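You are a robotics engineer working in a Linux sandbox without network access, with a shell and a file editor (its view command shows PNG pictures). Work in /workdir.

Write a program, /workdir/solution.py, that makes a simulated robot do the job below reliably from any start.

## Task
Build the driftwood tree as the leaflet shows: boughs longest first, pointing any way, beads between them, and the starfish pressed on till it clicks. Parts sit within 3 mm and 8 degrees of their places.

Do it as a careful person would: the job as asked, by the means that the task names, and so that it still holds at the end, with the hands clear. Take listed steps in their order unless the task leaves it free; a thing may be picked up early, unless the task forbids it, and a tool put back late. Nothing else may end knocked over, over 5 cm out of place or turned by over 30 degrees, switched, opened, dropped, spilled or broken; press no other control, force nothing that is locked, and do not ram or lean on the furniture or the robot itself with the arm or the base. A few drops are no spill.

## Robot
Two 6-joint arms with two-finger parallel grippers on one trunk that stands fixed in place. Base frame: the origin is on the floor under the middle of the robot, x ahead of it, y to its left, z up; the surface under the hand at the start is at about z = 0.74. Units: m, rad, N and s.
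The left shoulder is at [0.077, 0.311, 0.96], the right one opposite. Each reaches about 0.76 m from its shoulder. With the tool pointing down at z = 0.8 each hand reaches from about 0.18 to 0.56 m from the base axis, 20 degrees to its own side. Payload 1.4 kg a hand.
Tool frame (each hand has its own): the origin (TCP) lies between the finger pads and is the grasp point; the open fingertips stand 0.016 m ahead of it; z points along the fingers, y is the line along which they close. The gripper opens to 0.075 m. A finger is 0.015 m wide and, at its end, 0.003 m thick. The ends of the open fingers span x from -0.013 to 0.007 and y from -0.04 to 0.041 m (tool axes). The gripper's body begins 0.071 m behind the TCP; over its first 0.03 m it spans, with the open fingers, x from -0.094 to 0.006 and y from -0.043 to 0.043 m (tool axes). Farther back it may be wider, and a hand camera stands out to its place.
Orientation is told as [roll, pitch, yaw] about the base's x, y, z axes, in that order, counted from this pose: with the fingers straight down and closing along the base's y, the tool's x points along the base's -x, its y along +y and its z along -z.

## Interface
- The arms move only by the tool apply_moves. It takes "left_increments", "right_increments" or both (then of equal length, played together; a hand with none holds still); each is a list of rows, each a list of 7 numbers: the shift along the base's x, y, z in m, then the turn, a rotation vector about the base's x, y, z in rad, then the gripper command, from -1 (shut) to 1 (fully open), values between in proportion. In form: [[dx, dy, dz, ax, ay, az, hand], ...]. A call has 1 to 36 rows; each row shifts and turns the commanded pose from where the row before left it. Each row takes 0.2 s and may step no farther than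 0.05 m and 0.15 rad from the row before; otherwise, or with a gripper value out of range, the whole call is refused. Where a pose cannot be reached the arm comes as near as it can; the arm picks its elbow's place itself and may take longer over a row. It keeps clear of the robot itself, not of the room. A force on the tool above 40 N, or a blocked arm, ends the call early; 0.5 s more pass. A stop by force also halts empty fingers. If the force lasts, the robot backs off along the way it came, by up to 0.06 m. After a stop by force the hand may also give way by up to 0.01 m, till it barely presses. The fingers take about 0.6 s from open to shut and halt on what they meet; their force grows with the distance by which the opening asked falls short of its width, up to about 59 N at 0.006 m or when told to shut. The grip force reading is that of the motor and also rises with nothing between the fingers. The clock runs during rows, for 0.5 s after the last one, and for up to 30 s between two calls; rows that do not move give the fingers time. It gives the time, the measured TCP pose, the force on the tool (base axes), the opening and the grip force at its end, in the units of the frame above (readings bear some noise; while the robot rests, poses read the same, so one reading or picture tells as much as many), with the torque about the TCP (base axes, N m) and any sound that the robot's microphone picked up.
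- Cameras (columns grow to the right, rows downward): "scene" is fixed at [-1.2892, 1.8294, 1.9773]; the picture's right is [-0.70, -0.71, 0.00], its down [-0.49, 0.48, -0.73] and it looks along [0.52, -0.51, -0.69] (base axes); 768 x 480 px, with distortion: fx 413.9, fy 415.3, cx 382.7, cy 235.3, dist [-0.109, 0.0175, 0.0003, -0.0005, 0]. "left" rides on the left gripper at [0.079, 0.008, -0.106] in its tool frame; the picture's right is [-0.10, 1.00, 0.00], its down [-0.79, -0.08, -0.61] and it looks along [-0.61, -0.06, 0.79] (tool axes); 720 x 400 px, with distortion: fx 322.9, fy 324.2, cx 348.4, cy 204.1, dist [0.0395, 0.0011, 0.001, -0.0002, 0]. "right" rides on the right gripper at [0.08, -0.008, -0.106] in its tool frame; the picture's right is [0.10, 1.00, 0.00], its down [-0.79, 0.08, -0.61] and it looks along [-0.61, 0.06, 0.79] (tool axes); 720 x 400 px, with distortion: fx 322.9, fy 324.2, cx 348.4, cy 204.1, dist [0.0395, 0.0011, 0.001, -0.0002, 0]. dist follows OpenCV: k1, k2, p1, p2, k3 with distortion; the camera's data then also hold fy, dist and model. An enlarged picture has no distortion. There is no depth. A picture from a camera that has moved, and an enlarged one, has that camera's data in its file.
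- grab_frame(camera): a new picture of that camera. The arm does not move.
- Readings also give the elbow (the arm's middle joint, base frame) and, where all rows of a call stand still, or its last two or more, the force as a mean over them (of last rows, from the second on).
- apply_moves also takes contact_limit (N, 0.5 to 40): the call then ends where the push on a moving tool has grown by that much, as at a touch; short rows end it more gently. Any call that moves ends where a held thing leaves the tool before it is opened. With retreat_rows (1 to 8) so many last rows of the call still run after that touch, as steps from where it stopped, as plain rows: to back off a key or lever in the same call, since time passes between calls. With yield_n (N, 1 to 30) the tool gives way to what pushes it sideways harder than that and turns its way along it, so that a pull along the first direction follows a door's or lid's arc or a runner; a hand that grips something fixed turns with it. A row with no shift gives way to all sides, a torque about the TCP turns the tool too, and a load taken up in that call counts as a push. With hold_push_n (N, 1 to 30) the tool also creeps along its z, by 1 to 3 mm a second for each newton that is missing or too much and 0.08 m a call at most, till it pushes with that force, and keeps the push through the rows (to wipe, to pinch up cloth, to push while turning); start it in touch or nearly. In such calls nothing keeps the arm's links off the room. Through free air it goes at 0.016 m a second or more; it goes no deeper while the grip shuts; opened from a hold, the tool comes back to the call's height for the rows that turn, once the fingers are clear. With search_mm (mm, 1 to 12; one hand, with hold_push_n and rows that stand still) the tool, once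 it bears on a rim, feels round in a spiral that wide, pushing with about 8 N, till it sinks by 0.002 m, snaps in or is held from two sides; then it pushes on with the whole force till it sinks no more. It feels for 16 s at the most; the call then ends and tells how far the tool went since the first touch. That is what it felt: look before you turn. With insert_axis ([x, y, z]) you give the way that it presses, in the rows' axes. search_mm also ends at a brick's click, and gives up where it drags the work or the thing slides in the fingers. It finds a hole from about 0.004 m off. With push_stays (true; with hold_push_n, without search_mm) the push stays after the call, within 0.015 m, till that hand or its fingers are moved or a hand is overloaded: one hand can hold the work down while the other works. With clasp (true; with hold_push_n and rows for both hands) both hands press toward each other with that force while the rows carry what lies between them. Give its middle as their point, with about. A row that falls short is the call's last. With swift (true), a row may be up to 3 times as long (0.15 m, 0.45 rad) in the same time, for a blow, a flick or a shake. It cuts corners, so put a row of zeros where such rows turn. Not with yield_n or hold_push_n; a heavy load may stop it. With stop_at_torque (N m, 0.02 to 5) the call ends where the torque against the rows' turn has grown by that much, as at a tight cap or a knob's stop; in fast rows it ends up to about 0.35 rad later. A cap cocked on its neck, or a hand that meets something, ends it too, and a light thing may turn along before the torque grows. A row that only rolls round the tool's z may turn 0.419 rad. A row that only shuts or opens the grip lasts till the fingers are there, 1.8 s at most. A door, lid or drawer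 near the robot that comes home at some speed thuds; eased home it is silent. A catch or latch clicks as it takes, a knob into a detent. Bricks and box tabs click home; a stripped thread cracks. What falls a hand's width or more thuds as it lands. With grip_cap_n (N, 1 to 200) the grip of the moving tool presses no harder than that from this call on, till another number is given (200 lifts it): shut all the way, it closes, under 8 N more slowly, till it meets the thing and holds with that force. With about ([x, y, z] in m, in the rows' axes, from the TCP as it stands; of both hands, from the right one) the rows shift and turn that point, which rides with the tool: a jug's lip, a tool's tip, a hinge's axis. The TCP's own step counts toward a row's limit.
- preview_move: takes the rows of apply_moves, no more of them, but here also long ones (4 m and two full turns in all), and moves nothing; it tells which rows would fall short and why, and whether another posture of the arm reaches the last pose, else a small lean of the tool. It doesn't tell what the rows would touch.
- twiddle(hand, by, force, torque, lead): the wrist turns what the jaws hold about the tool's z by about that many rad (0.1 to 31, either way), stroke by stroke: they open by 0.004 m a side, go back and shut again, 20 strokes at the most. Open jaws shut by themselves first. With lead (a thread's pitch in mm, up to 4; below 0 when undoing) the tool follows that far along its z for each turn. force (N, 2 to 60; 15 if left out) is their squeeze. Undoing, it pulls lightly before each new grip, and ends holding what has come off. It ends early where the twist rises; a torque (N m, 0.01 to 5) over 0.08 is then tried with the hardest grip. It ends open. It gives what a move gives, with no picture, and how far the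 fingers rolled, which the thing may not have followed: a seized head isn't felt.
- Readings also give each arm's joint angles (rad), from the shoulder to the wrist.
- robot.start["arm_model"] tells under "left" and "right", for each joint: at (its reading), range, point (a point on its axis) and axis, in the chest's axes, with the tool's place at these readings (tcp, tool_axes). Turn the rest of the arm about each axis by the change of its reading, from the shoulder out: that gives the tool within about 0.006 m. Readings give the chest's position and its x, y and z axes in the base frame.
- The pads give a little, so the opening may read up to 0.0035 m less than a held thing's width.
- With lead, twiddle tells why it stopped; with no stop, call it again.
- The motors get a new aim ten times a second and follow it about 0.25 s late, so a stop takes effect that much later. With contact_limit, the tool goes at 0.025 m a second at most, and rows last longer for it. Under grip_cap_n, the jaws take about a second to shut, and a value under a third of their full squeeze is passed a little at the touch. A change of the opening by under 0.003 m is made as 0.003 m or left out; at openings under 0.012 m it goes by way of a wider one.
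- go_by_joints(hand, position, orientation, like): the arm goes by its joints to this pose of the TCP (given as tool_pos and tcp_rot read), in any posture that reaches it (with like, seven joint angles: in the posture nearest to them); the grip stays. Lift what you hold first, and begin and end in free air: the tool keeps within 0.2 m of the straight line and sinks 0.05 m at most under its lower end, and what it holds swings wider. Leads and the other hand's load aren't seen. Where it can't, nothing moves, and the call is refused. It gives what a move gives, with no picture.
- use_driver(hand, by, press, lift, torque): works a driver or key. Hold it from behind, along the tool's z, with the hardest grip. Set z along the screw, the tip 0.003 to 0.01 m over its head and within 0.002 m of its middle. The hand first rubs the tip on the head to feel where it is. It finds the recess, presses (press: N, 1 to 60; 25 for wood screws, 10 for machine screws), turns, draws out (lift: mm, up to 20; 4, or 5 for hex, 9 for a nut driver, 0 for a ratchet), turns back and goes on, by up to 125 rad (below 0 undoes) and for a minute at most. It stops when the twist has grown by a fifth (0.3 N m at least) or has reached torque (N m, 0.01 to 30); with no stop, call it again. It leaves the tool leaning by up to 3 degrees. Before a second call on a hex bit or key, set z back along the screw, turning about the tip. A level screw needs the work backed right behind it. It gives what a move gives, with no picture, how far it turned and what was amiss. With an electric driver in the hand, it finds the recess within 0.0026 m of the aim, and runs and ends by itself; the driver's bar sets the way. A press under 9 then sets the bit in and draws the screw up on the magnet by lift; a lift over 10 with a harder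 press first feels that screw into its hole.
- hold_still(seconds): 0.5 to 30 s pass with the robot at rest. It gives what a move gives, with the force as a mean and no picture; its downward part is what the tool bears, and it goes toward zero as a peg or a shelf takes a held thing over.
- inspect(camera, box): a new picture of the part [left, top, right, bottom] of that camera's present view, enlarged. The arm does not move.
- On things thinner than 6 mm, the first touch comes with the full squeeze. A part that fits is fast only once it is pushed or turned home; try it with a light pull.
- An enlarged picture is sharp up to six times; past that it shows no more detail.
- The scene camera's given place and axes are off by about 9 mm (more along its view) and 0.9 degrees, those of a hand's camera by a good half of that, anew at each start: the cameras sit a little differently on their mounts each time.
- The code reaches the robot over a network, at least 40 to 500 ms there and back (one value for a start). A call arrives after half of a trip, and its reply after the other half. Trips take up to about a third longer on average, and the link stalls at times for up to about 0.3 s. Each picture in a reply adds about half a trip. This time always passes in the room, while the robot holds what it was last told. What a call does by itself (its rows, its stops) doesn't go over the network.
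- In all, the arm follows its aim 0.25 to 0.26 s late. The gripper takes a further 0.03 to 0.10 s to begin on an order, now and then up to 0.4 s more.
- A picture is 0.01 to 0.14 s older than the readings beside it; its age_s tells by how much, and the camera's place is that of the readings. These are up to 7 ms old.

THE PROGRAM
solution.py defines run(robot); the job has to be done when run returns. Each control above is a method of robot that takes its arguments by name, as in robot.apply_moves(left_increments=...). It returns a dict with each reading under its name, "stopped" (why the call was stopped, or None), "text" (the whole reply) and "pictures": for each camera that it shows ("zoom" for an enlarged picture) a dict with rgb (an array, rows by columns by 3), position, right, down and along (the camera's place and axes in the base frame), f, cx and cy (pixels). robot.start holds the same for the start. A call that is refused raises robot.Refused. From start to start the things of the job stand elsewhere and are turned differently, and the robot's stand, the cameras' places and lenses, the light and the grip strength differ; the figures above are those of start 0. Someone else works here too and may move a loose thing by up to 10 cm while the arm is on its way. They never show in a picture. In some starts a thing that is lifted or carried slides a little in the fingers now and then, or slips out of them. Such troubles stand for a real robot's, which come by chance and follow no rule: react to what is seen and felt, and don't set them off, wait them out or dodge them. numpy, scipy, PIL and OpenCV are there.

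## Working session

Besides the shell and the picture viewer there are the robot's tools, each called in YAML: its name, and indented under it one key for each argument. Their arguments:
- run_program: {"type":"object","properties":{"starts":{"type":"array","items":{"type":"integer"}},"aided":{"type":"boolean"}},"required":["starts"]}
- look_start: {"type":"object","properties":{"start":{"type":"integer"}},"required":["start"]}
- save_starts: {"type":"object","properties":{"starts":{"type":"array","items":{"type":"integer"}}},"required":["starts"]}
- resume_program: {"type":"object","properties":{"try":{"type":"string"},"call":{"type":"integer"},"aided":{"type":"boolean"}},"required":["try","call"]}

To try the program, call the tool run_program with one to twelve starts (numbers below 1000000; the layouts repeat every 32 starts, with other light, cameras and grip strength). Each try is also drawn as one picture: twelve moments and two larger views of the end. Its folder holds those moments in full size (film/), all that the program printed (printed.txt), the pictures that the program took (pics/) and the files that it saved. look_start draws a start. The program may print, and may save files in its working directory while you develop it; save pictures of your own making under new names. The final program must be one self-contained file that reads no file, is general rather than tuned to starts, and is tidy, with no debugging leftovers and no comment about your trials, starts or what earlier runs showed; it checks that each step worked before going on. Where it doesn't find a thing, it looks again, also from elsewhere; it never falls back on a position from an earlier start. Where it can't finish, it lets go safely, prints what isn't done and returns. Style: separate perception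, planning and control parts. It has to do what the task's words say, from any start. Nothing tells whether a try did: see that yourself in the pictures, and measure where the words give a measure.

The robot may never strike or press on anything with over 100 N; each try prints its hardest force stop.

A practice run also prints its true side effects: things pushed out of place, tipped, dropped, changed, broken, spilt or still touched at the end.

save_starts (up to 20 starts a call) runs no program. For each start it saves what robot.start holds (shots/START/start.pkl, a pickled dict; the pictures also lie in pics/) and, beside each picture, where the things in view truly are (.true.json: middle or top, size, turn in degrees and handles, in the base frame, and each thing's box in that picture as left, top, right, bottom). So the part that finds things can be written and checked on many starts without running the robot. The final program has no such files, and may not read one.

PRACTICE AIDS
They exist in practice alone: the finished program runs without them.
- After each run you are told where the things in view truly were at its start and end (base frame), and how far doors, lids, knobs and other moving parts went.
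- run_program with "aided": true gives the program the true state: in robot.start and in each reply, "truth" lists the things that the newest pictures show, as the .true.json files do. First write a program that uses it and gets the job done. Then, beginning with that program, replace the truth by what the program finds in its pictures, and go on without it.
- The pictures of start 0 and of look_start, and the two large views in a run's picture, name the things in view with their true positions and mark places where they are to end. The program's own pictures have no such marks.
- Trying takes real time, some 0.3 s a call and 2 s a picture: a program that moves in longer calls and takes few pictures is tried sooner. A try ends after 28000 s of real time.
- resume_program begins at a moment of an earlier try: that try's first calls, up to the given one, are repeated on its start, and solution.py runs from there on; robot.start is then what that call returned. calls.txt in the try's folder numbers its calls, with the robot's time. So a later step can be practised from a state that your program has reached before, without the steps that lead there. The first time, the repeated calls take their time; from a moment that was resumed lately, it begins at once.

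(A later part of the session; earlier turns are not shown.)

```bash
cd /workdir && wc -l src/*.py && cat dev/dry.py
```

```text
   283 src/a_base.py
    69 src/b_vheld.py
   318 src/b_views.py
   154 src/b_wstar.py
   112 src/c_calib.py
   166 src/d_bench.py
   145 src/e_plan.py
   238 src/f_moves.py
   197 src/g_control.py
   233 src/h_scout.py
   244 src/i_job.py
  2159 total
"""kinematic dry run of the whole job; usage: dry.py "range(..)" (seed%20 = layout; seeds>=20 are shuffled and disturbed)"""
exec(open('/workdir/dev/p1.py').read().split("def sim")[0])
import types, collections
VERB=len(sys.argv)>2; LOG=[]
def L(*a):
    if VERB: print(*a)
def tr(): pass
def inventory(b): pass
def save(b): pass
class R:
    class Refused(Exception): pass
def _init(s,robot,side):
    s.robot,s.side=robot,side; s.arm=Arm(robot.start,side); s.other=None; s.part=s.held=None; s.opening=.075; s._p=rest_pose(side); s.hindrance=None
Hand.__init__=_init; Hand.pose=property(lambda s:s._p)
N=collections.Counter()
def _follow(s,*legs,**k): s._p=legs[-1][-1].shifted(rnd.normal(0,.0004,3)); N['mv']+=1; return True
Hand.follow=_follow
def _open(s,o): s.part=None; s.opening=o
def _close(s,part,f): s.part,s.held,s.opening=part,s.pose.inverse()@part.pose,.038 if part.kind=='star' else .022
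Hand.open=_open; Hand.close_on=_close; Hand.press=lambda s,f:(True,True)
class Vw:
    def __init__(s,h): s.camera=h.pose@h.arm.mount
def _look(s,points=None): N['pic']+=1; s.last=Vw(s); return s.last
Hand.look=_look
_la=Crew.look_at
def _lat(s,hand,*a):
    v=_la(s,hand,*a)
    if v is None: LOG.append('noview:'+sys._getframe(1).f_code.co_name[:9]+':'+sys._getframe(2).f_code.co_name[:6])
    return v
Crew.look_at=_lat
_tv=Crew._travel
def _trav(s,hand,goal):
    blocks=hand.other.shape.blocks(hand.other.pose,0.02); p0=hand.pose
    ok=_tv(s,hand,goal)
    if not ok and clearance(hand.shape.at(goal),blocks)>=.025:
        LOG.append('route%d%s'%(len(s.bench.tree),hand.side[0])); FAILS.append((hand.shape,p0,goal,blocks+s.bench.blocks(rod_margin=.02)))
    return ok
Crew._travel=_trav; FAILS=[]
Scout.sight=lambda s,part,view: view is not None
def _pl(*a):
    part,views=a[-2:]; part.certain=len(list(itertools.islice(views,3)))>1
    if part.kind=='star' and getattr(part,'moved',0): part.pose=lying_star(np.array([*part.pose.p[:2],.7475]),bearing(part.pose.R[:,2]),14*DEG); part.floor=TABLE_Z
Scout._place_hole=_pl; Scout._place_star=staticmethod(_pl)
Scout.search=lambda s,h,f: False
def _g(s,hand):
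    ray=unit(s.bench.tip-hand.other.look().camera.p); right=unit(np.cross(ray,UP)); N['gauge']+=1; RAYS.append(bearing(ray))
    return None,[(right,0),(.6*np.cross(right,ray),0)]
def held_star_axes(m,g):
    N['lean']+=1; LOG.append('lean%.0f'%(np.arccos(g.R[2,2])/DEG)) if N['lean']>1 else 0
    return g.R@turn([0,-9*DEG*(N['lean']==1),0])
RAYS=[]; _ga=Scout.gauge
def _gau(s,hand):
    RAYS.clear(); _ga(s,hand); sp=np.ptp(RAYS)/DEG
    if sp<45: LOG.append('span%d%s:%.0f'%(len(s.bench.tree),hand.side[0],sp))
Scout.gauge=_gau
Scout._gauge=_g
class RodSight:
    found=True
    def __init__(s,*a): pass
    def foot(s,low): return low+.028
find_upright_star=lambda v,g:g
Scout.locate_rod=lambda s: setattr(s.bench,'tip_certain',True)
def free_at(b,part,pose):
    q=replace(part,pose=pose); balls=q.balls(); balls=np.column_stack([(pose@balls[:,:3])[:,:2],np.full(len(balls),.755),balls[:,3]])
    return clearance(balls,b.blocks([part])[2:4]+[x for p in b.parts if p is not part for x in p.blocks()])>.002 and balls[:,0].min()>.24
def shove(b,part,far,spin):
    for _ in range(30):
        d=level(rnd.uniform(0,7))*rnd.uniform(.3,1)*far; pose=Pose(part.pose.p+d,turn(UP*rnd.uniform(-spin,spin))@part.pose.R)
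        if free_at(b,part,pose): part.pose=pose; LOG.append('<%s %s>'%(part.kind,(pose.p-b.tip)[:2].round(2))) if far>.05 else 0; return
def dry(seed):
    global rnd
    rnd=np.random.default_rng(seed); s=seed%20; arms,b,B=lay(s); r=R(); r.start=pickle.load(open(f'/workdir/shots/{s}/start.pkl','rb')); LOG.clear(); N.clear()
    bl=Builder(r); bl.bench.__dict__.update(b.__dict__); b=bl.bench; b.tip_certain=bl.surveyed=True
    b.wanted=lambda: [p for p in b.parts if p is B[len(b.tree)//2]] if len(b.tree)%2==0 else [p for p in b.parts if p.kind==b.next_kind]
    when=-1
    if seed>=20:
        shove(b,[p for p in b.parts if p.kind=='star'][0],.025,np.pi); when=rnd.integers(0,32)
    ch=bl.choose
    def choose():
        nonlocal when
        if len(b.tree)==when: when=-1; shove(b,b.parts[rnd.integers(len(b.parts))],.1,.5)
        p=ch()
        p.part.moved=not p.on_rod
        if not p.on_rod: LOG.append('(relay %s@%d%s)'%(p.part.kind,len(b.tree),' ROT' if p.part.kind=='star' and abs(p.grasp.R[2,1])>.3 else ''))
        return p
    bl.choose=choose
    def attempt(a):
        try: a()
        except Setback as e: LOG.append('!%d %s'%(len(b.tree),str(e)[-28:]))
    bl.attempt=attempt; t0=time.time(); bl.build(); bl.clear_away()
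    o=[k if len(g)==1 else '%s*%d'%(k,len(g)) for k,g in ((k,list(g)) for k,g in itertools.groupby(LOG))]
    print(seed,'OK' if bl.clicked else 'FAIL',N['gauge'],'%.0fs'%(time.time()-t0),' '.join(o)[:200],flush=True)
    return bl
if __name__=='__main__':
    for seed in eval(sys.argv[1]): dry(seed)
```

```bash
cd /workdir && cat src/i_job.py
```

```text
# ======================================================================================
# The job
# ======================================================================================

TRIES = 10  # for each step
PRESSES = (20, 25, 30)  # the forces with which the starfish is pressed, one after the other
SQUEEZES = {"bough": 60, "star": 45, "bead": 20}


class Builder:
    def __init__(self, robot):
        self.mishaps = (Setback, robot.Refused, np.linalg.LinAlgError)
        self.bench = Bench()
        self.crew = Crew(robot, self.bench)
        self.scout = Scout(self.crew)
        self.last_seen = WORK_MIDDLE  # where a part that has gone missing was last
        self.surveyed = self.clicked = False

    # ---- choosing a part ----

    def choose(self):
        """A plan for the next part, or for one that has to be moved first."""
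        bench = self.bench
        for part in bench.wanted():
            if not part.certain:
                self.scout.examine(part)
        if not bench.wanted() and not self.scout.search(self.last_seen, bench.wanted):
            raise Setback(f"the next {bench.next_kind} is not to be found")
        plan = plan_next(self.crew.arms, bench)
        if plan is None:
            places = np.array([part.pose.p for part in bench.wanted()])
            for part in bench.parts:
                part.failures.clear()
            for part in [part for part in bench.parts if np.linalg.norm(places - part.pose.p, axis=1).min() < 0.12]:
                self.scout.examine(part)
            raise Setback(f"the next {bench.next_kind} cannot be taken as it lies")
        if not plan.part.certain:
            self.scout.examine(plan.part)
            return self.choose()
        return plan

    # ---- taking it, and laying it down ----

    def confirm(self, part, view):
        self.last_seen = part.pose.p
        if not self.scout.sight(part, view):
            part.certain = False
            raise Setback(f"the {part.kind} is not where it was")

    def take(self, hand, plan):
        bench, part, grasp = self.bench, plan.part, plan.grasp
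        hand.open(approach_opening(part))
        part.marks = []
        view = (self.scout.look_down_on(hand, part, facing(part.pose @ grasp))
                or self.scout.look_down_on(hand, part, ahead_of(hand, part.pose.p)))
        if view is not None:
            self.confirm(part, view)
        self.crew.go(hand, before_grasp(part.pose @ grasp))
        self.confirm(part, hand.look(corners(part.pose.p, [0.045, 0.045, 0.008])))
        is_due = part in bench.wanted() or not plan.on_rod
        if not (is_due and can_reach(hand.arm, part, part.pose, grasp, shrunk(bench.blocks([part]), 0.002))):
            raise Setback(f"the {part.kind} does not lie as it seemed")
        tool = part.pose @ grasp
        part.certain = False
        hand.arrive(tool.shifted(UP * 0.022), np.array([0.0015, 0.0015, 0.006]), 3)
        hand.arrive(tool, 0.001, 3, contact_limit=8)
        hand.close_on(part, SQUEEZES.get(part.kind, SQUEEZES["bead"]))
        hand.held = Pose(hand.held.p * [1, 0, 1], hand.held.R)
        if not hand.holds_well:
            hand.open(approach_opening(part))
            raise Setback(f"the fingers have no good grip on the {part.kind}")
        bench.parts.remove(part)
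        if part.kind == "bough":
            bench.vacated.append((part.pose.p - UP * part.height, bearing(part.pose.R[:, 0])))
        hand.move(hand.pose.shifted(UP * APPROACH))

    def lay_down(self, hand, goal):
        part, tool = hand.part, goal @ hand.held.inverse()
        self.crew.go(hand, tool.shifted(UP * APPROACH))
        hand.arrive(tool.shifted(UP * 0.015), np.array([0.003, 0.003, 0.006]), 2)
        hand.move(tool.shifted(-UP * 0.002), contact_limit=5)
        if hand.pose.p[2] > tool.p[2] + 0.012 and goal is not part.pose:
            raise Setback(f"the {part.kind} does not get down to the table")
        part.pose, part.floor = goal, part.floor + goal.p[2] - part.pose.p[2]
        self.bench.parts.append(part)
        hand.open(approach_opening(part))
        hand.move(before_grasp(hand.pose))

    # ---- on the rod ----

    def line_up(self, hand, axes):
        """Moves the held part till its hole is just over the rod's tip. Gives the tool's pose at which the two would meet."""
        tip = self.bench.tip
        for attempt in range(6):
            self.scout.gauge(hand)
            offset = hand.pose @ hand.mouth - tip
            L('offset', offset * 1e3); tr()  # DEV
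            axes = righted(hand.arm, axes, hand.held, hand.mouth, self.bench) if attempt < 3 else axes
            meeting = Pose.placing(hand.mouth, tip, axes)
            is_over = np.linalg.norm(offset[:2]) < 0.0013 + 0.0002 * attempt and 0.002 < offset[2] < 2 * HOVER
            if is_over and hand.pose.is_near(meeting, np.inf, 2.5 * DEG):
                return meeting
            hand.arrive(meeting.shifted(UP * HOVER), np.array([0.0007, 0.0007, 0.004]), 2)
        raise Setback(f"the {hand.part.kind} cannot be lined up with the rod")

    @staticmethod
    def lower(hand, goal):
        """Tells whether the hand has got down to `goal`. If not, it no longer pushes."""
        ran = hand.move(goal, contact_limit=6, pace=GENTLE / 2)
        lag = hand.pose.p - goal.p
        L('lower', lag * 1e3)  # DEV
        if ran and np.linalg.norm(lag) > 0.009:
            hand.move(hand.pose.shifted(UP * lag[2]))
        return np.linalg.norm(lag) <= 0.009

    def thread(self, hand, goal):
        bench, part, grasp = self.bench, hand.part, hand.held.inverse()
        meeting = Pose.placing(hand.mouth, bench.tip, (goal @ grasp).R)
        fall = free_fall(hand.arm, part, grasp, goal, bench, bench.blocks())
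        self.crew.go(hand, meeting.shifted(UP * 3 * HOVER))
        for _ in range(2):
            hand.arrive(meeting.shifted(UP * 1.5 * HOVER), np.array([0.002, 0.002, 0.004]), 2)
            meeting = self.line_up(hand, meeting.R)
            if self.lower(hand, meeting.shifted(-UP * ENTRY)) or self.is_on_rod(hand) and not hand.holds_well:
                break
        else:
            hand.arrive(meeting.shifted(UP * 2 * HOVER), 0.004)
            raise Setback(f"the {part.kind} does not go on the rod")
        self.crew.park(hand.other)
        depth = max(bench.tip[2] - (goal.p[2] - part.height) - fall, ENTRY)
        for stage in np.linspace(ENTRY, depth, int((depth - ENTRY) / 0.04 + 1.95))[1:]:
            if not self.lower(hand, meeting.shifted(-UP * stage)):
                break
        self.let_go(hand)

    def is_on_rod(self, hand):
        mouth = hand.pose @ hand.mouth
        return np.linalg.norm((mouth - self.bench.tip)[:2]) < 0.02 and mouth[2] < self.bench.tip[2] - 0.006

    def let_go(self, hand):
        """Opens the fingers, and sees whether what they had has become a part of the tree or where else it is."""
        bench, part, pose = self.bench, hand.part, hand.pose @ hand.held
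        self.last_seen = pose.p
        hand.open(approach_opening(part))
        hand.move(hand.pose.shifted(-hand.pose.R[:, 2] * 0.05))
        if np.linalg.norm((pose.p - bench.tip)[:2]) < 0.03:
            seat = ROD_TOP - STAR_SEAT if part.kind == "star" else bench.seat
            part.pose = Pose(bench.rod(seat + part.height), turn(UP * bearing(pose.R[:, 0])))
            bench.tree.append(part)
            if part.kind == "star" or self.scout.stack_reaches(hand, bench.seat, part.height / 2):
                return
            bench.tree.pop()
        count = sum(other.kind == part.kind for other in bench.parts)
        self.scout.search(pose.p, lambda: sum(other.kind == part.kind for other in bench.parts) > count)

    def press_star(self):
        """Presses on the starfish's shoulders, harder each time, till it clicks."""
        bench, star = self.bench, self.bench.tree[-1]
        hand = self.crew.hand_of(plan_press(self.crew.arms, star, bench.blocks([star]))[0])
        self.crew.park(hand.other)
        seen = self.scout.star_on_rod(hand, star)
        tool = plan_press([hand.arm], star, bench.blocks([star]))[1]
        above, tolerance = tool.shifted(UP * 0.012), np.array([0.001, 0.001, 0.005])
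        hand.open(STRADDLE)
        self.crew.go(hand, before_press(tool))
        hand.arrive(above, tolerance, 3)
        for force in PRESSES:
            hand.move(tool.shifted(-UP * 0.004))
            borne, self.clicked = hand.press(force)
            L('press', force, borne, self.clicked)  # DEV
            hand.arrive(above, tolerance * [3, 3, 1], 3)
            if self.clicked or not borne:
                break
        hand.move(before_press(tool))
        if not (self.clicked or borne or seen):
            bench.tree.pop()
        if not self.clicked:
            raise Setback("the starfish has not clicked home")

    # ---- the whole ----

    def free_hands(self):
        """Puts down what the hands still hold after a setback."""
        for hand in self.crew.hands:
            if hand.part and (hand.emptied or self.is_on_rod(hand)):
                self.let_go(hand)
            elif hand.part:
                self.lay_down(hand, hand.part.pose)
            elif hand.pose.p[2] < BOARD_Z + APPROACH:
                hand.move(hand.pose.shifted(UP * APPROACH))

    def carry_out(self, plan):
        hand = self.crew.hand_of(plan.arm)
        try:
            self.take(hand, plan)
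            (self.thread if plan.on_rod else self.lay_down)(hand, plan.goal)
        except Setback:
            plan.part.failures += [(plan.arm, pose @ plan.grasp) for pose in (plan.part.pose, plan.goal)]
            raise

    def step(self):
        self.free_hands()
        if not self.surveyed:
            self.scout.survey()
            self.surveyed = True
            self.bench.sort_boughs(); inventory(self); save(self)  # DEV
        elif len(self.bench.tree) == len(ORDER):
            self.press_star()
        elif not self.bench.tip_certain:
            self.scout.locate_rod()
        else:
            plan = self.choose()
            L('plan', len(self.bench.tree), plan.part.kind, '%.3f' % plan.part.length, plan.part.pose.p, plan.arm.side, plan.on_rod, plan.grasp.p)  # DEV
            self.carry_out(plan)

    def attempt(self, action):
        try:
            action()
        except self.mishaps as mishap:
            print(f"With {len(self.bench.tree)} parts on the rod: {mishap}.")
            L('SETBACK', mishap)  # DEV

    def build(self):
        tries = collections.Counter()
        while not self.clicked and tries[len(self.bench.tree)] < TRIES:
            tries[len(self.bench.tree)] += 1
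            self.attempt(self.step)

    def clear_away(self):
        self.attempt(self.free_hands)
        for hand in self.crew.hands if self.bench.tip is not None else ():
            self.attempt(functools.partial(self.crew.park, hand))


def run(robot):
    builder = Builder(robot)
    builder.build()
    builder.clear_away()
    if builder.clicked:
        print("The tree is built, and the starfish has clicked home.")
    else:
        print("Not done:", *(f"{kind}," for kind in ORDER[len(builder.bench.tree):]), "pressing the starfish home.")
```

```bash
cd /workdir && cat src/g_control.py src/h_scout.py
```

```text
# ======================================================================================
# Control
# ======================================================================================

GENTLE, BRISK = 0.002, 0.007  # by how much one row's step may differ from the step before
STILL = np.zeros(6)
FEELING = 3.0  # the force with which a hand feels for what it is to press
GOOD_GRIPS = {"bough": (0.018, 0.03), "star": (0.03, 0.044), "bead": (0.0203, 0.027)}  # openings at which a part is well held


def eased(poses, pace):
    """Poses along the same way, one for each row, whose steps grow and shrink smoothly."""
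    shifts = [b.p - a.p for a, b in zip(poses, poses[1:])]
    spins = [turn_between(a.R, b.R) for a, b in zip(poses, poses[1:])]
    ends = np.cumsum([0] + [max(np.linalg.norm(shift), 0.25 * np.linalg.norm(spin), 1e-6) for shift, spin in zip(shifts, spins)])
    count = int(np.pi * max(np.sqrt(ends[-1] / 2 / pace), ends[-1] / 0.07)) + 1
    stations = np.interp(ends[-1] * (1 - np.cos(np.arange(1, count + 1) * np.pi / count)) / 2, ends, np.arange(len(ends)))
    pieces = np.minimum(stations.astype(int), len(shifts) - 1)
    return [Pose(poses[i].p + shifts[i] * share, turn(spins[i] * share) @ poses[i].R) for i, share in zip(pieces, stations - pieces)]


class Hand:
    """Moves one arm, works its fingers and takes its camera's pictures. Poses are true poses."""

    def __init__(self, robot, side):
        self.robot, self.side = robot, side
        self.arm = Arm(robot.start, side)
        self.other = None
        self.grip = 1.0
        self.part = None
        self.held = None  # the pose of that part in the tool's frame
        self._note(robot.start)

    def _note(self, reply):
        self.reply, self.reading = reply, read_pose(reply, self.side)
        self.joints = np.array(reply[self.side + "_joint angles"])[Arm.JOINTS]
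        self.opening = reply[self.side + "_gripper_width"]
        self.force = np.array(reply[self.side + "_contact_force"])
        self.hindrance = reply.get("stopped") or ("out of reach" if "out of reach" in reply.get("text", "") else None)

    @property
    def pose(self):
        return self.arm.true_pose(self.reading, self.joints)

    @property
    def shape(self):
        if self.part is None:
            return Shape(self.arm, self.opening)
        balls = self.part.balls()
        return Shape(self.arm, self.opening, [np.column_stack([self.held @ balls[:, :3], balls[:, 3]])])

    @property
    def mouth(self):
        """The lower end of the held part's hole, in the tool's frame."""
        return self.held @ (-UP * self.part.height)

    @property
    def holds_well(self):
        least, most = GOOD_GRIPS.get(self.part.kind, GOOD_GRIPS["bead"])
        return least < self.opening < most

    @property
    def emptied(self):
        """Whether the fingers have lost the part that they had."""
        return self.part is not None and self.opening < 0.006

    def play(self, steps, **options):
        """Plays shifts and turns. Tells whether they ran to their end."""
        for first in range(0, len(steps), 36):
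            rows = [[*map(float, step), float(self.grip)] for step in steps[first:first + 36]]
            reply = self.robot.apply_moves(**{self.side + "_increments": rows}, **options)
            self._note(reply)
            self.other._note(reply)
            for hand in (self, self.other):
                if hand.emptied:
                    raise Setback(f"the {hand.part.kind} has slipped out of the {hand.side} hand")
            if self.hindrance:
                return False
        return True

    def follow(self, *legs, pace=GENTLE, **options):
        """Goes through the poses of each leg, and comes softly to rest at its end."""
        start = self.pose
        here, steps = self.arm.reading_at(start), []
        for leg in legs:
            for pose in eased([start, *leg], pace):
                for there in here.way_to(self.arm.reading_at(pose), 0.048, 0.145):
                    steps.append(np.r_[there.p - here.p, turn_between(here.R, there.R)])
                    here = there
            start = leg[-1]
        return self.play(steps + [STILL] * (1 if pace <= GENTLE else 3), **options)

    def move(self, goal, **options):
        return self.follow([goal], **options)

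    def arrive(self, goal, tolerance, tries=4, **options):
        """Moves to `goal`, and takes up what the soft joints have left of the way."""
        for _ in range(tries):
            near = abs(goal.p - self.pose.p) < tolerance
            if near.all() and np.linalg.norm(turn_between(self.pose.R, goal.R)) < 1.2 * DEG:
                return
            if not self.move(goal.shifted(UP * (self.pose.p - goal.p) * near), **options):
                raise Setback(f"the {self.side} hand was stopped: {self.hindrance}")

    def _bear_down(self, anchor, pushes):
        """Goes through these downward pushes, one a row. The joints give way under them, so they are aimed past their places.
        What the tool has strayed sideways or turned from the reading `anchor` is taken up."""
        aims = [self.arm.chain(self.joints + self.arm.lag_under(self.joints, -UP * push))[0] for push in pushes]
        strayed = np.r_[(anchor.p - self.reading.p) * [1, 1, 0], turn_between(self.reading.R, anchor.R)]
        steps = [np.r_[b.p - a.p, turn_between(a.R, b.R)] + strayed / (len(aims) - 1) for a, b in zip(aims, aims[1:])]
        return self.play(steps + [STILL])

    def press(self, force):
        """Feels whether the tool rests on something. If so, presses down on that and lets up again.
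        Tells whether it has been borne, and whether something clicked."""
        anchor = self.reading
        push = FEELING if self._bear_down(anchor, np.linspace(0, FEELING, 4)) else 0.0
        if anchor.p[2] - self.reading.p[2] > 0.015:
            return False, False
        is_let_up = self._bear_down(anchor, np.r_[np.linspace(push, force, 10), force, np.linspace(force, 0, 10)])
        clicked = any(sound in self.reply["text"] for sound in ("click", "snap"))
        if not is_let_up and self.force[2] > FEELING:
            self._bear_down(anchor, np.linspace(self.force[2], 0, 10))
        return True, clicked

    def open(self, opening):
        self.part, self.grip = None, np.clip(2 * opening / FULL_OPENING - 1, -1, 1)
        self.play([STILL] * 2)

    def close_on(self, part, force):
        self.grip = -1.0
        self.play([STILL] * 2, grip_cap_n=force)
        self.part, self.held = part, self.pose.inverse() @ part.pose

    def look(self, points=None):
        """A picture that takes in these points, or all that the camera sees."""
        low, high = np.zeros(2), self.arm.frame_size
        if points is not None:
            local = (self.pose @ self.arm.mount).local(points)
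            pixels = local[:, :2] / np.maximum(local[:, 2:], 0.02) * self.arm.lens[0] + self.arm.lens[1:]
            low = np.clip(pixels.min(0), 0, self.arm.frame_size - [120, 66])
            high = np.clip(pixels.max(0), low + [120, 66], self.arm.frame_size)
        reply = self.robot.inspect(camera=self.side, box=[int(edge) for edge in (*low, *high)])
        view = View(reply["pictures"]["zoom"], self.arm, self.joints, self.opening)
        self.reading = view.reading
        return view


class Crew:
    """Takes the two hands through free air, one at a time."""

    def __init__(self, robot, bench):
        self.bench = bench
        self.hands = left, right = [Hand(robot, side) for side in SIDES]
        left.other, right.other = right, left
        self.arms = [hand.arm for hand in self.hands]

    def hand_of(self, arm):
        return self.hands[self.arms.index(arm)]

    def nearest_first(self, place):
        """The hands that are free."""
        return sorted((hand for hand in self.hands if hand.part is None), key=lambda hand: np.linalg.norm(place - hand.arm.shoulder))

    def _travel(self, hand, goal):
        """Tells whether there was a free way."""
        blocks = hand.other.shape.blocks(hand.other.pose, 0.02)
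        if clearance(hand.shape.at(goal), blocks) < 0.025:
            return False
        legs = plan_route(hand.shape, hand.pose, goal, blocks + self.bench.blocks(rod_margin=0.02))
        arrived = bool(legs) and hand.follow(*legs, pace=BRISK / 2 if hand.part else BRISK)
        if legs and hand.reply["stopped"]:
            raise Setback(f"the {hand.side} arm was stopped: {hand.hindrance}")
        return arrived

    def reach(self, hand, goal):
        """Takes a hand to `goal` if there is a way. The other one makes room if it has to and is free."""
        return self._travel(hand, goal) or (hand.other.part is None and self._travel(hand.other, rest_pose(hand.other.side))
                                            and self._travel(hand, goal))

    def go(self, hand, goal):
        if not self.reach(hand, goal):
            raise Setback(f"the {hand.side} hand has no free way")

    def park(self, hand):
        if np.linalg.norm(hand.pose.p - rest_pose(hand.side).p) > 0.02:
            self.go(hand, rest_pose(hand.side))

    def look_at(self, hand, target, half, heading, elevation, distance):
        """A view of the box round `target`; None if the hand cannot get to a place for it."""
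        blocks = self.bench.blocks(rod_margin=0.02) + (hand.other.shape.blocks(hand.other.pose, 0.04) if hand.other.part else [])
        pose = viewpoint(hand.arm, target, heading, elevation, distance, blocks)
        if pose is None or not self.reach(hand, pose):
            return None
        return hand.look(corners(target, half))


# ======================================================================================
# Looking about
# ======================================================================================

def outward(hand):
    return 1 if hand.side == "left" else -1


def ahead_of(hand, place):
    return bearing(place - hand.arm.shoulder)


class Scout:
    """Takes the hands' cameras to where they show what has to be known, and keeps the bench up to date."""

    def __init__(self, crew):
        self.crew, self.bench = crew, crew.bench

    def survey(self):
        """Looks over the table with both hands, and learns the arms' errors from what they see."""
        bench, calibration = self.bench, Calibration(self.crew.arms)
        for hand in self.crew.hands:
            views = self._overview(hand)
            calibration.fit_mount(hand.arm, views)
            for view in views:
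                calibration.add(view)
        stone = find_stone(list(calibration.marks))
        if stone is None:
            raise Setback("the stand is not to be seen")
        bench.put_stand(stone)
        for hand in self.crew.hands:
            self._survey_side(hand, calibration)
        calibration.fit(calibration.arms, ((0.014, 0.06), (0.006, 0.0)))
        self._place_rod(calibration.rod_tips)
        star = find_star([view for view in calibration.marks if view.f < 1000], STAR_GLIMPSED)
        bench.parts = [] if star is None else [Part("star", star, floor_under(star))]
        for view, marks in sorted(calibration.marks.items(), key=lambda item: -item[0].f):
            bench.note(view, marks)
        for part in bench.parts[star is not None:]:
            part.find_floor()
        bench.parts = [part for part in bench.parts if part.kind == "star" or len(part.marks) > 1 and part.floor <= BOARD_Z]

    @staticmethod
    def _overview(hand):
        sense, views = outward(hand), []
        for x, y, z, heading, pitch in ((0.25, 0.33, 1.02, 22, 6), (0.25, 0.22, 1.02, 0, 4), (0.28, 0.25, 1.05, -28, 14),
                                        (0.31, 0.3, 1.05, -4, 24), (0.27, 0.38, 1.03, 5, 12)):
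            goal = Pose(np.array([x, sense * y, z]), tool_axes(sense * heading * DEG, pitch * DEG))
            hand.follow(joint_way(hand.arm, hand.pose, goal), pace=BRISK)
            views.append(hand.look())
        return views

    def _survey_side(self, hand, calibration):
        sense, bench = outward(hand), self.bench
        places = [mark.place() for marks in calibration.marks.values() for mark in marks]
        own, opposite = (np.median([place for place in places if way * (place - bench.tip)[1] > 0]
                                   or [np.array([bench.tip[0], bench.tip[1] + way * 0.22, BOARD_Z])], 0) for way in (sense, -sense))
        for x, y, heading, elevation, distance in ((-0.05, 0, 0, 70, 0.29), (0.03, 0.04, -25, 52, 0.27), (0.06, 0, 0, 50, 0.24),
                                                   (0.03, -0.03, 28, 50, 0.27), (-0.02, 0, 0, 30, 0.22), (-0.07, -0.1, -35, 50, 0.27)):
            calibration.add(self.crew.look_at(hand, own + [x, sense * y, 0], [0.12, 0.16, 0.005], sense * heading * DEG, elevation * DEG, distance))
        calibration.fit([hand.arm], ((0.014, 0.06), (0.008, 0.02)))
        stone = find_stone([view for view in calibration.marks if view.arm is hand.arm])
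        if stone is not None:
            bench.put_stand(stone)
        target = opposite + [-0.03, sense * 0.04, 0]
        for elevation, distance in ((52, 0.27), (32, 0.22)):
            calibration.add(self.crew.look_at(hand, target, [0.11, 0.13, 0.005], ahead_of(hand, target), elevation * DEG, distance))
        calibration.rod_tips += self._rod_tip_marks(hand)
        calibration.fit([hand.arm], ((0.01, 0.03), (0.008, 0.0)))
        self.crew.park(hand)

    # ---- loose parts ----

    def sight(self, part, view):
        """Updates a part from a close view, and tells whether that shows it."""
        if view is not None and part.kind == "star":
            return part.refit(view)
        return view is not None and part in self.bench.note(view, find_marks(view, part.pose.p, (0.14, 0.14)))

    def look_down_on(self, hand, part, heading, elevation=58 * DEG):
        half = part.length / 2 + 0.03 if part.kind == "bough" else 0.06
        return self.crew.look_at(hand, part.pose.p, [half, half, 0.005], heading, elevation, 0.2)

    def examine(self, part):
        """Looks at a part from several sides till its place is certain, and forgets it if it is not there."""
        for hand in self.crew.nearest_first(part.pose.p):
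            views = (self.look_down_on(hand, part, ahead_of(hand, part.pose.p) + swing * DEG, elevation * DEG)
                     for swing, elevation in ((0, 58), (-30, 36), (30, 36), (-65, 40), (65, 40)))
            (self._place_star if part.kind == "star" else self._place_hole)(part, filter(None, views))
            if part.certain:
                return
        self.bench.parts.remove(part)

    @staticmethod
    def _place_star(part, views):
        pose = find_star(list(itertools.islice(views, 3)), STAR_SHOWN, part.pose.p, (0.07, 0.07))
        part.certain = pose is not None
        if part.certain:
            part.pose, part.floor = pose, floor_under(pose)

    def _place_hole(self, part, views):
        part.marks = []
        for count, view in enumerate(views, 1):
            self.sight(part, view)
            part.find_floor()
            if count >= 3 and part.certain or count >= 2 and not part.marks:
                return

    def search(self, hint, found):
        """Looks over the table from `hint` outward till `found` tells that it is enough."""
        grid = [WORK_MIDDLE + [x, y, 0] for x in (-0.15, 0.0, 0.15) for y in np.arange(-3, 4) * 0.17]
        spots = [np.array([*hint[:2], BOARD_Z])] + sorted(grid, key=lambda spot: np.linalg.norm((spot - hint)[:2]))
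        tours = [(index + 4 * rank, spot, rank) for index, spot in enumerate(spots) for rank in (0, 1, 2)]
        for _, spot, rank in sorted(tours, key=lambda tour: tour[0]):
            hands = self.crew.nearest_first(spot)
            hand = hands[-1] if rank == 1 and np.linalg.norm((spot - hands[-1].arm.shoulder)[:2]) < 0.68 else hands[0]
            heading = ahead_of(hand, spot) + outward(hand) * (0, -20, 35)[rank] * DEG
            view = self.crew.look_at(hand, spot, [0.13, 0.15, 0.005], heading, (62, 50, 45)[rank] * DEG, 0.26)
            if view is None:
                continue
            shown = self.bench.note(view, find_marks(view, spot, (0.2, 0.22)))
            star = find_star([view], STAR_GLIMPSED, spot, (0.2, 0.22)) if self.bench.next_kind == "star" else None
            if star is not None:
                shown.append(Part("star", star, floor_under(star)))
                self.bench.parts.append(shown[-1])
            for part in shown:
                if not part.certain:
                    self.examine(part)
            if found():
                return True
        return False

    # ---- the rod ----

    def _rod_tip_marks(self, hand):
        tip, marks = self.bench.tip, []
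        for swing, elevation in ((-45, 22), (-30, -22), (25, -22)):
            view = self.crew.look_at(hand, tip, [0.045] * 3, ahead_of(hand, tip) + outward(hand) * swing * DEG, elevation * DEG, 0.24)
            pixel = view and find_rod_tip(view, tip, 0.035, self.bench.bare_shaft)
            if pixel is not None:
                marks.append(Mark(view, pixel, "rod"))
        return marks

    def _place_rod(self, marks):
        tip = agreed_rod_tip(marks)
        'L' in globals() and L('rod', tip, [round(mark.miss(tip) * 1e3, 1) for mark in marks if tip is not None])  # DEV
        if tip is None:
            raise Setback("the rod is not to be seen")
        self.bench.put_stand(tip)
        self.bench.tip_certain = True

    def locate_rod(self):
        """Finds the stand anew, for it may have been moved."""
        views, place = [], self.bench.rod(STONE_Z)
        for hand in self.crew.hands:
            views.append(self.crew.look_at(hand, place, [0.2, 0.22, 0.005], ahead_of(hand, place), 55 * DEG, 0.38))
            self.crew.park(hand)
        stone = find_stone(list(filter(None, views))) if any(views) else None
        if stone is not None and np.linalg.norm((stone - place)[:2]) > 0.025:
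            self.bench.put_stand(stone)
        self._place_rod([mark for hand in self.crew.hands for mark in self._rod_tip_marks(hand)])

    def star_on_rod(self, hand, star):
        """Tells whether a view shows the starfish on the rod, and then refines its pose."""
        view = self.crew.look_at(hand, star.pose.p, [0.05] * 3, ahead_of(hand, star.pose.p), -20 * DEG, 0.22)
        pose = view and find_upright_star(view, star.pose)
        star.pose = pose or star.pose
        return pose is not None

    def stack_reaches(self, hand, expected, tolerance):
        """Whether the parts on the rod are seen to reach up to this height."""
        tip = self.bench.tip
        low = min(expected + 0.008, tip[2] - ROD_CONE - 0.008)
        high = min(expected + 0.04, tip[2] - ROD_CONE)
        grain = bearing([part for part in self.bench.tree if part.kind == "bough"][-1].pose.R[:, 0])
        ways = [(eye, ahead_of(eye, tip) + swing * DEG) for eye in (hand, hand.other) for swing in (0, 25, -25, 45, -45)]
        votes = []
        for eye, heading in sorted(ways, key=lambda way: abs(np.sin(way[1] - grain)) < 0.55):
            view = self.crew.look_at(eye, self.bench.rod(expected + 0.005), [0.025, 0.025, 0.035], heading, 28 * DEG, 0.22)
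            sight = view and RodSight(view, tip, low, high, 0.012)
            if sight and sight.found:
                top = sight.foot(expected - 0.028)
                L('stack', len(self.bench.tree), round((top - expected) * 1e3, 1)); tr()  # DEV
                votes.append(top > expected - tolerance)
                if votes in ([True], [False, False]) or len(votes) == 3:
                    break
        return bool(votes) and votes[-1]

    def _gauge(self, hand):
        """What the other hand sees, from below, of the rod's tip and of the hole over it: the hole's mark, and
        directions with how far along them the hole is from where it is thought to be. None unless both show."""
        tip, watcher = self.bench.tip, hand.other
        way = hand.pose @ hand.mouth - tip
        view = watcher.look(np.vstack([corners(tip, [0.025] * 3), corners(hand.pose @ hand.held.p, [hand.part.height] * 3)]))
        tip_pixel = find_rod_tip(view, tip, 0.02, self.bench.bare_shaft)
        if tip_pixel is None:
            return None
        seen_tip = view.on_plane(tip_pixel, tip, view.rays(tip_pixel))
        pixel = find_slanted_hole(view, seen_tip + way, 0.016)
        if pixel is None:
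            return None
        right = unit(np.cross(view.rays(pixel), UP))
        measures = [(axis, axis @ (view.camera.p - seen_tip - way)) for axis in (right, 0.6 * np.cross(right, view.rays(pixel)))]
        _V[-1]['dots']=[(pixel,(0,0,255)),(tip_pixel,(255,0,0))]; L('  gauge',watcher.side,'hd %.0f'%(bearing(view.rays(pixel))/DEG),'tip off',((seen_tip-tip)*1e3).round(1),'way',(way*1e3).round(1),'m %.1f %.1f'%(measures[0][1]*1e3,measures[1][1]*1e3/.6))  # DEV
        return Mark(view, pixel, hand.part.kind), measures

    def gauge(self, hand):
        """Learns from two sides where the hole of the part that hovers over the rod is, and how the starfish leans."""
        watcher, sightings = hand.other, []
        posts = watch_posts(watcher.arm, self.bench.tip, self.bench.blocks(rod_margin=0.02) + hand.shape.blocks(hand.pose, 0.05))
        posts = sorted(posts, key=lambda post: abs(abs(wrap(facing(post) - facing(hand.pose))) - 85 * DEG))[:8]
        posts.sort(key=facing)
        if posts and np.linalg.norm(posts[-1].p - watcher.pose.p) < np.linalg.norm(posts[0].p - watcher.pose.p):
            posts.reverse()
        for index in (0, -1, 1, -2, 2, -3)[:len(posts)]:
            if np.linalg.norm(posts[index].p - watcher.pose.p) > 0.02 and not self.crew.reach(watcher, posts[index]):
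                continue
            sighting = self._gauge(hand)
            if sighting is None:
                continue
            for mark, measures in sightings:
                error = solve_offset(measures + sighting[1])
                if error is not None:
                    hand.held = hand.held.shifted(error @ hand.pose.R)
                    if hand.part.kind == "star":
                        axes = held_star_axes([mark, sighting[0]], hand.pose @ hand.held)
                        hand.held = Pose.placing(UP * SOCKET_MOUTH, hand.mouth, hand.pose.R.T @ axes)
                    return
            sightings.append(sighting)
        self.bench.tip_certain = False
        raise Setback(f"the {hand.part.kind}'s hole and the rod are not to be seen together")
```

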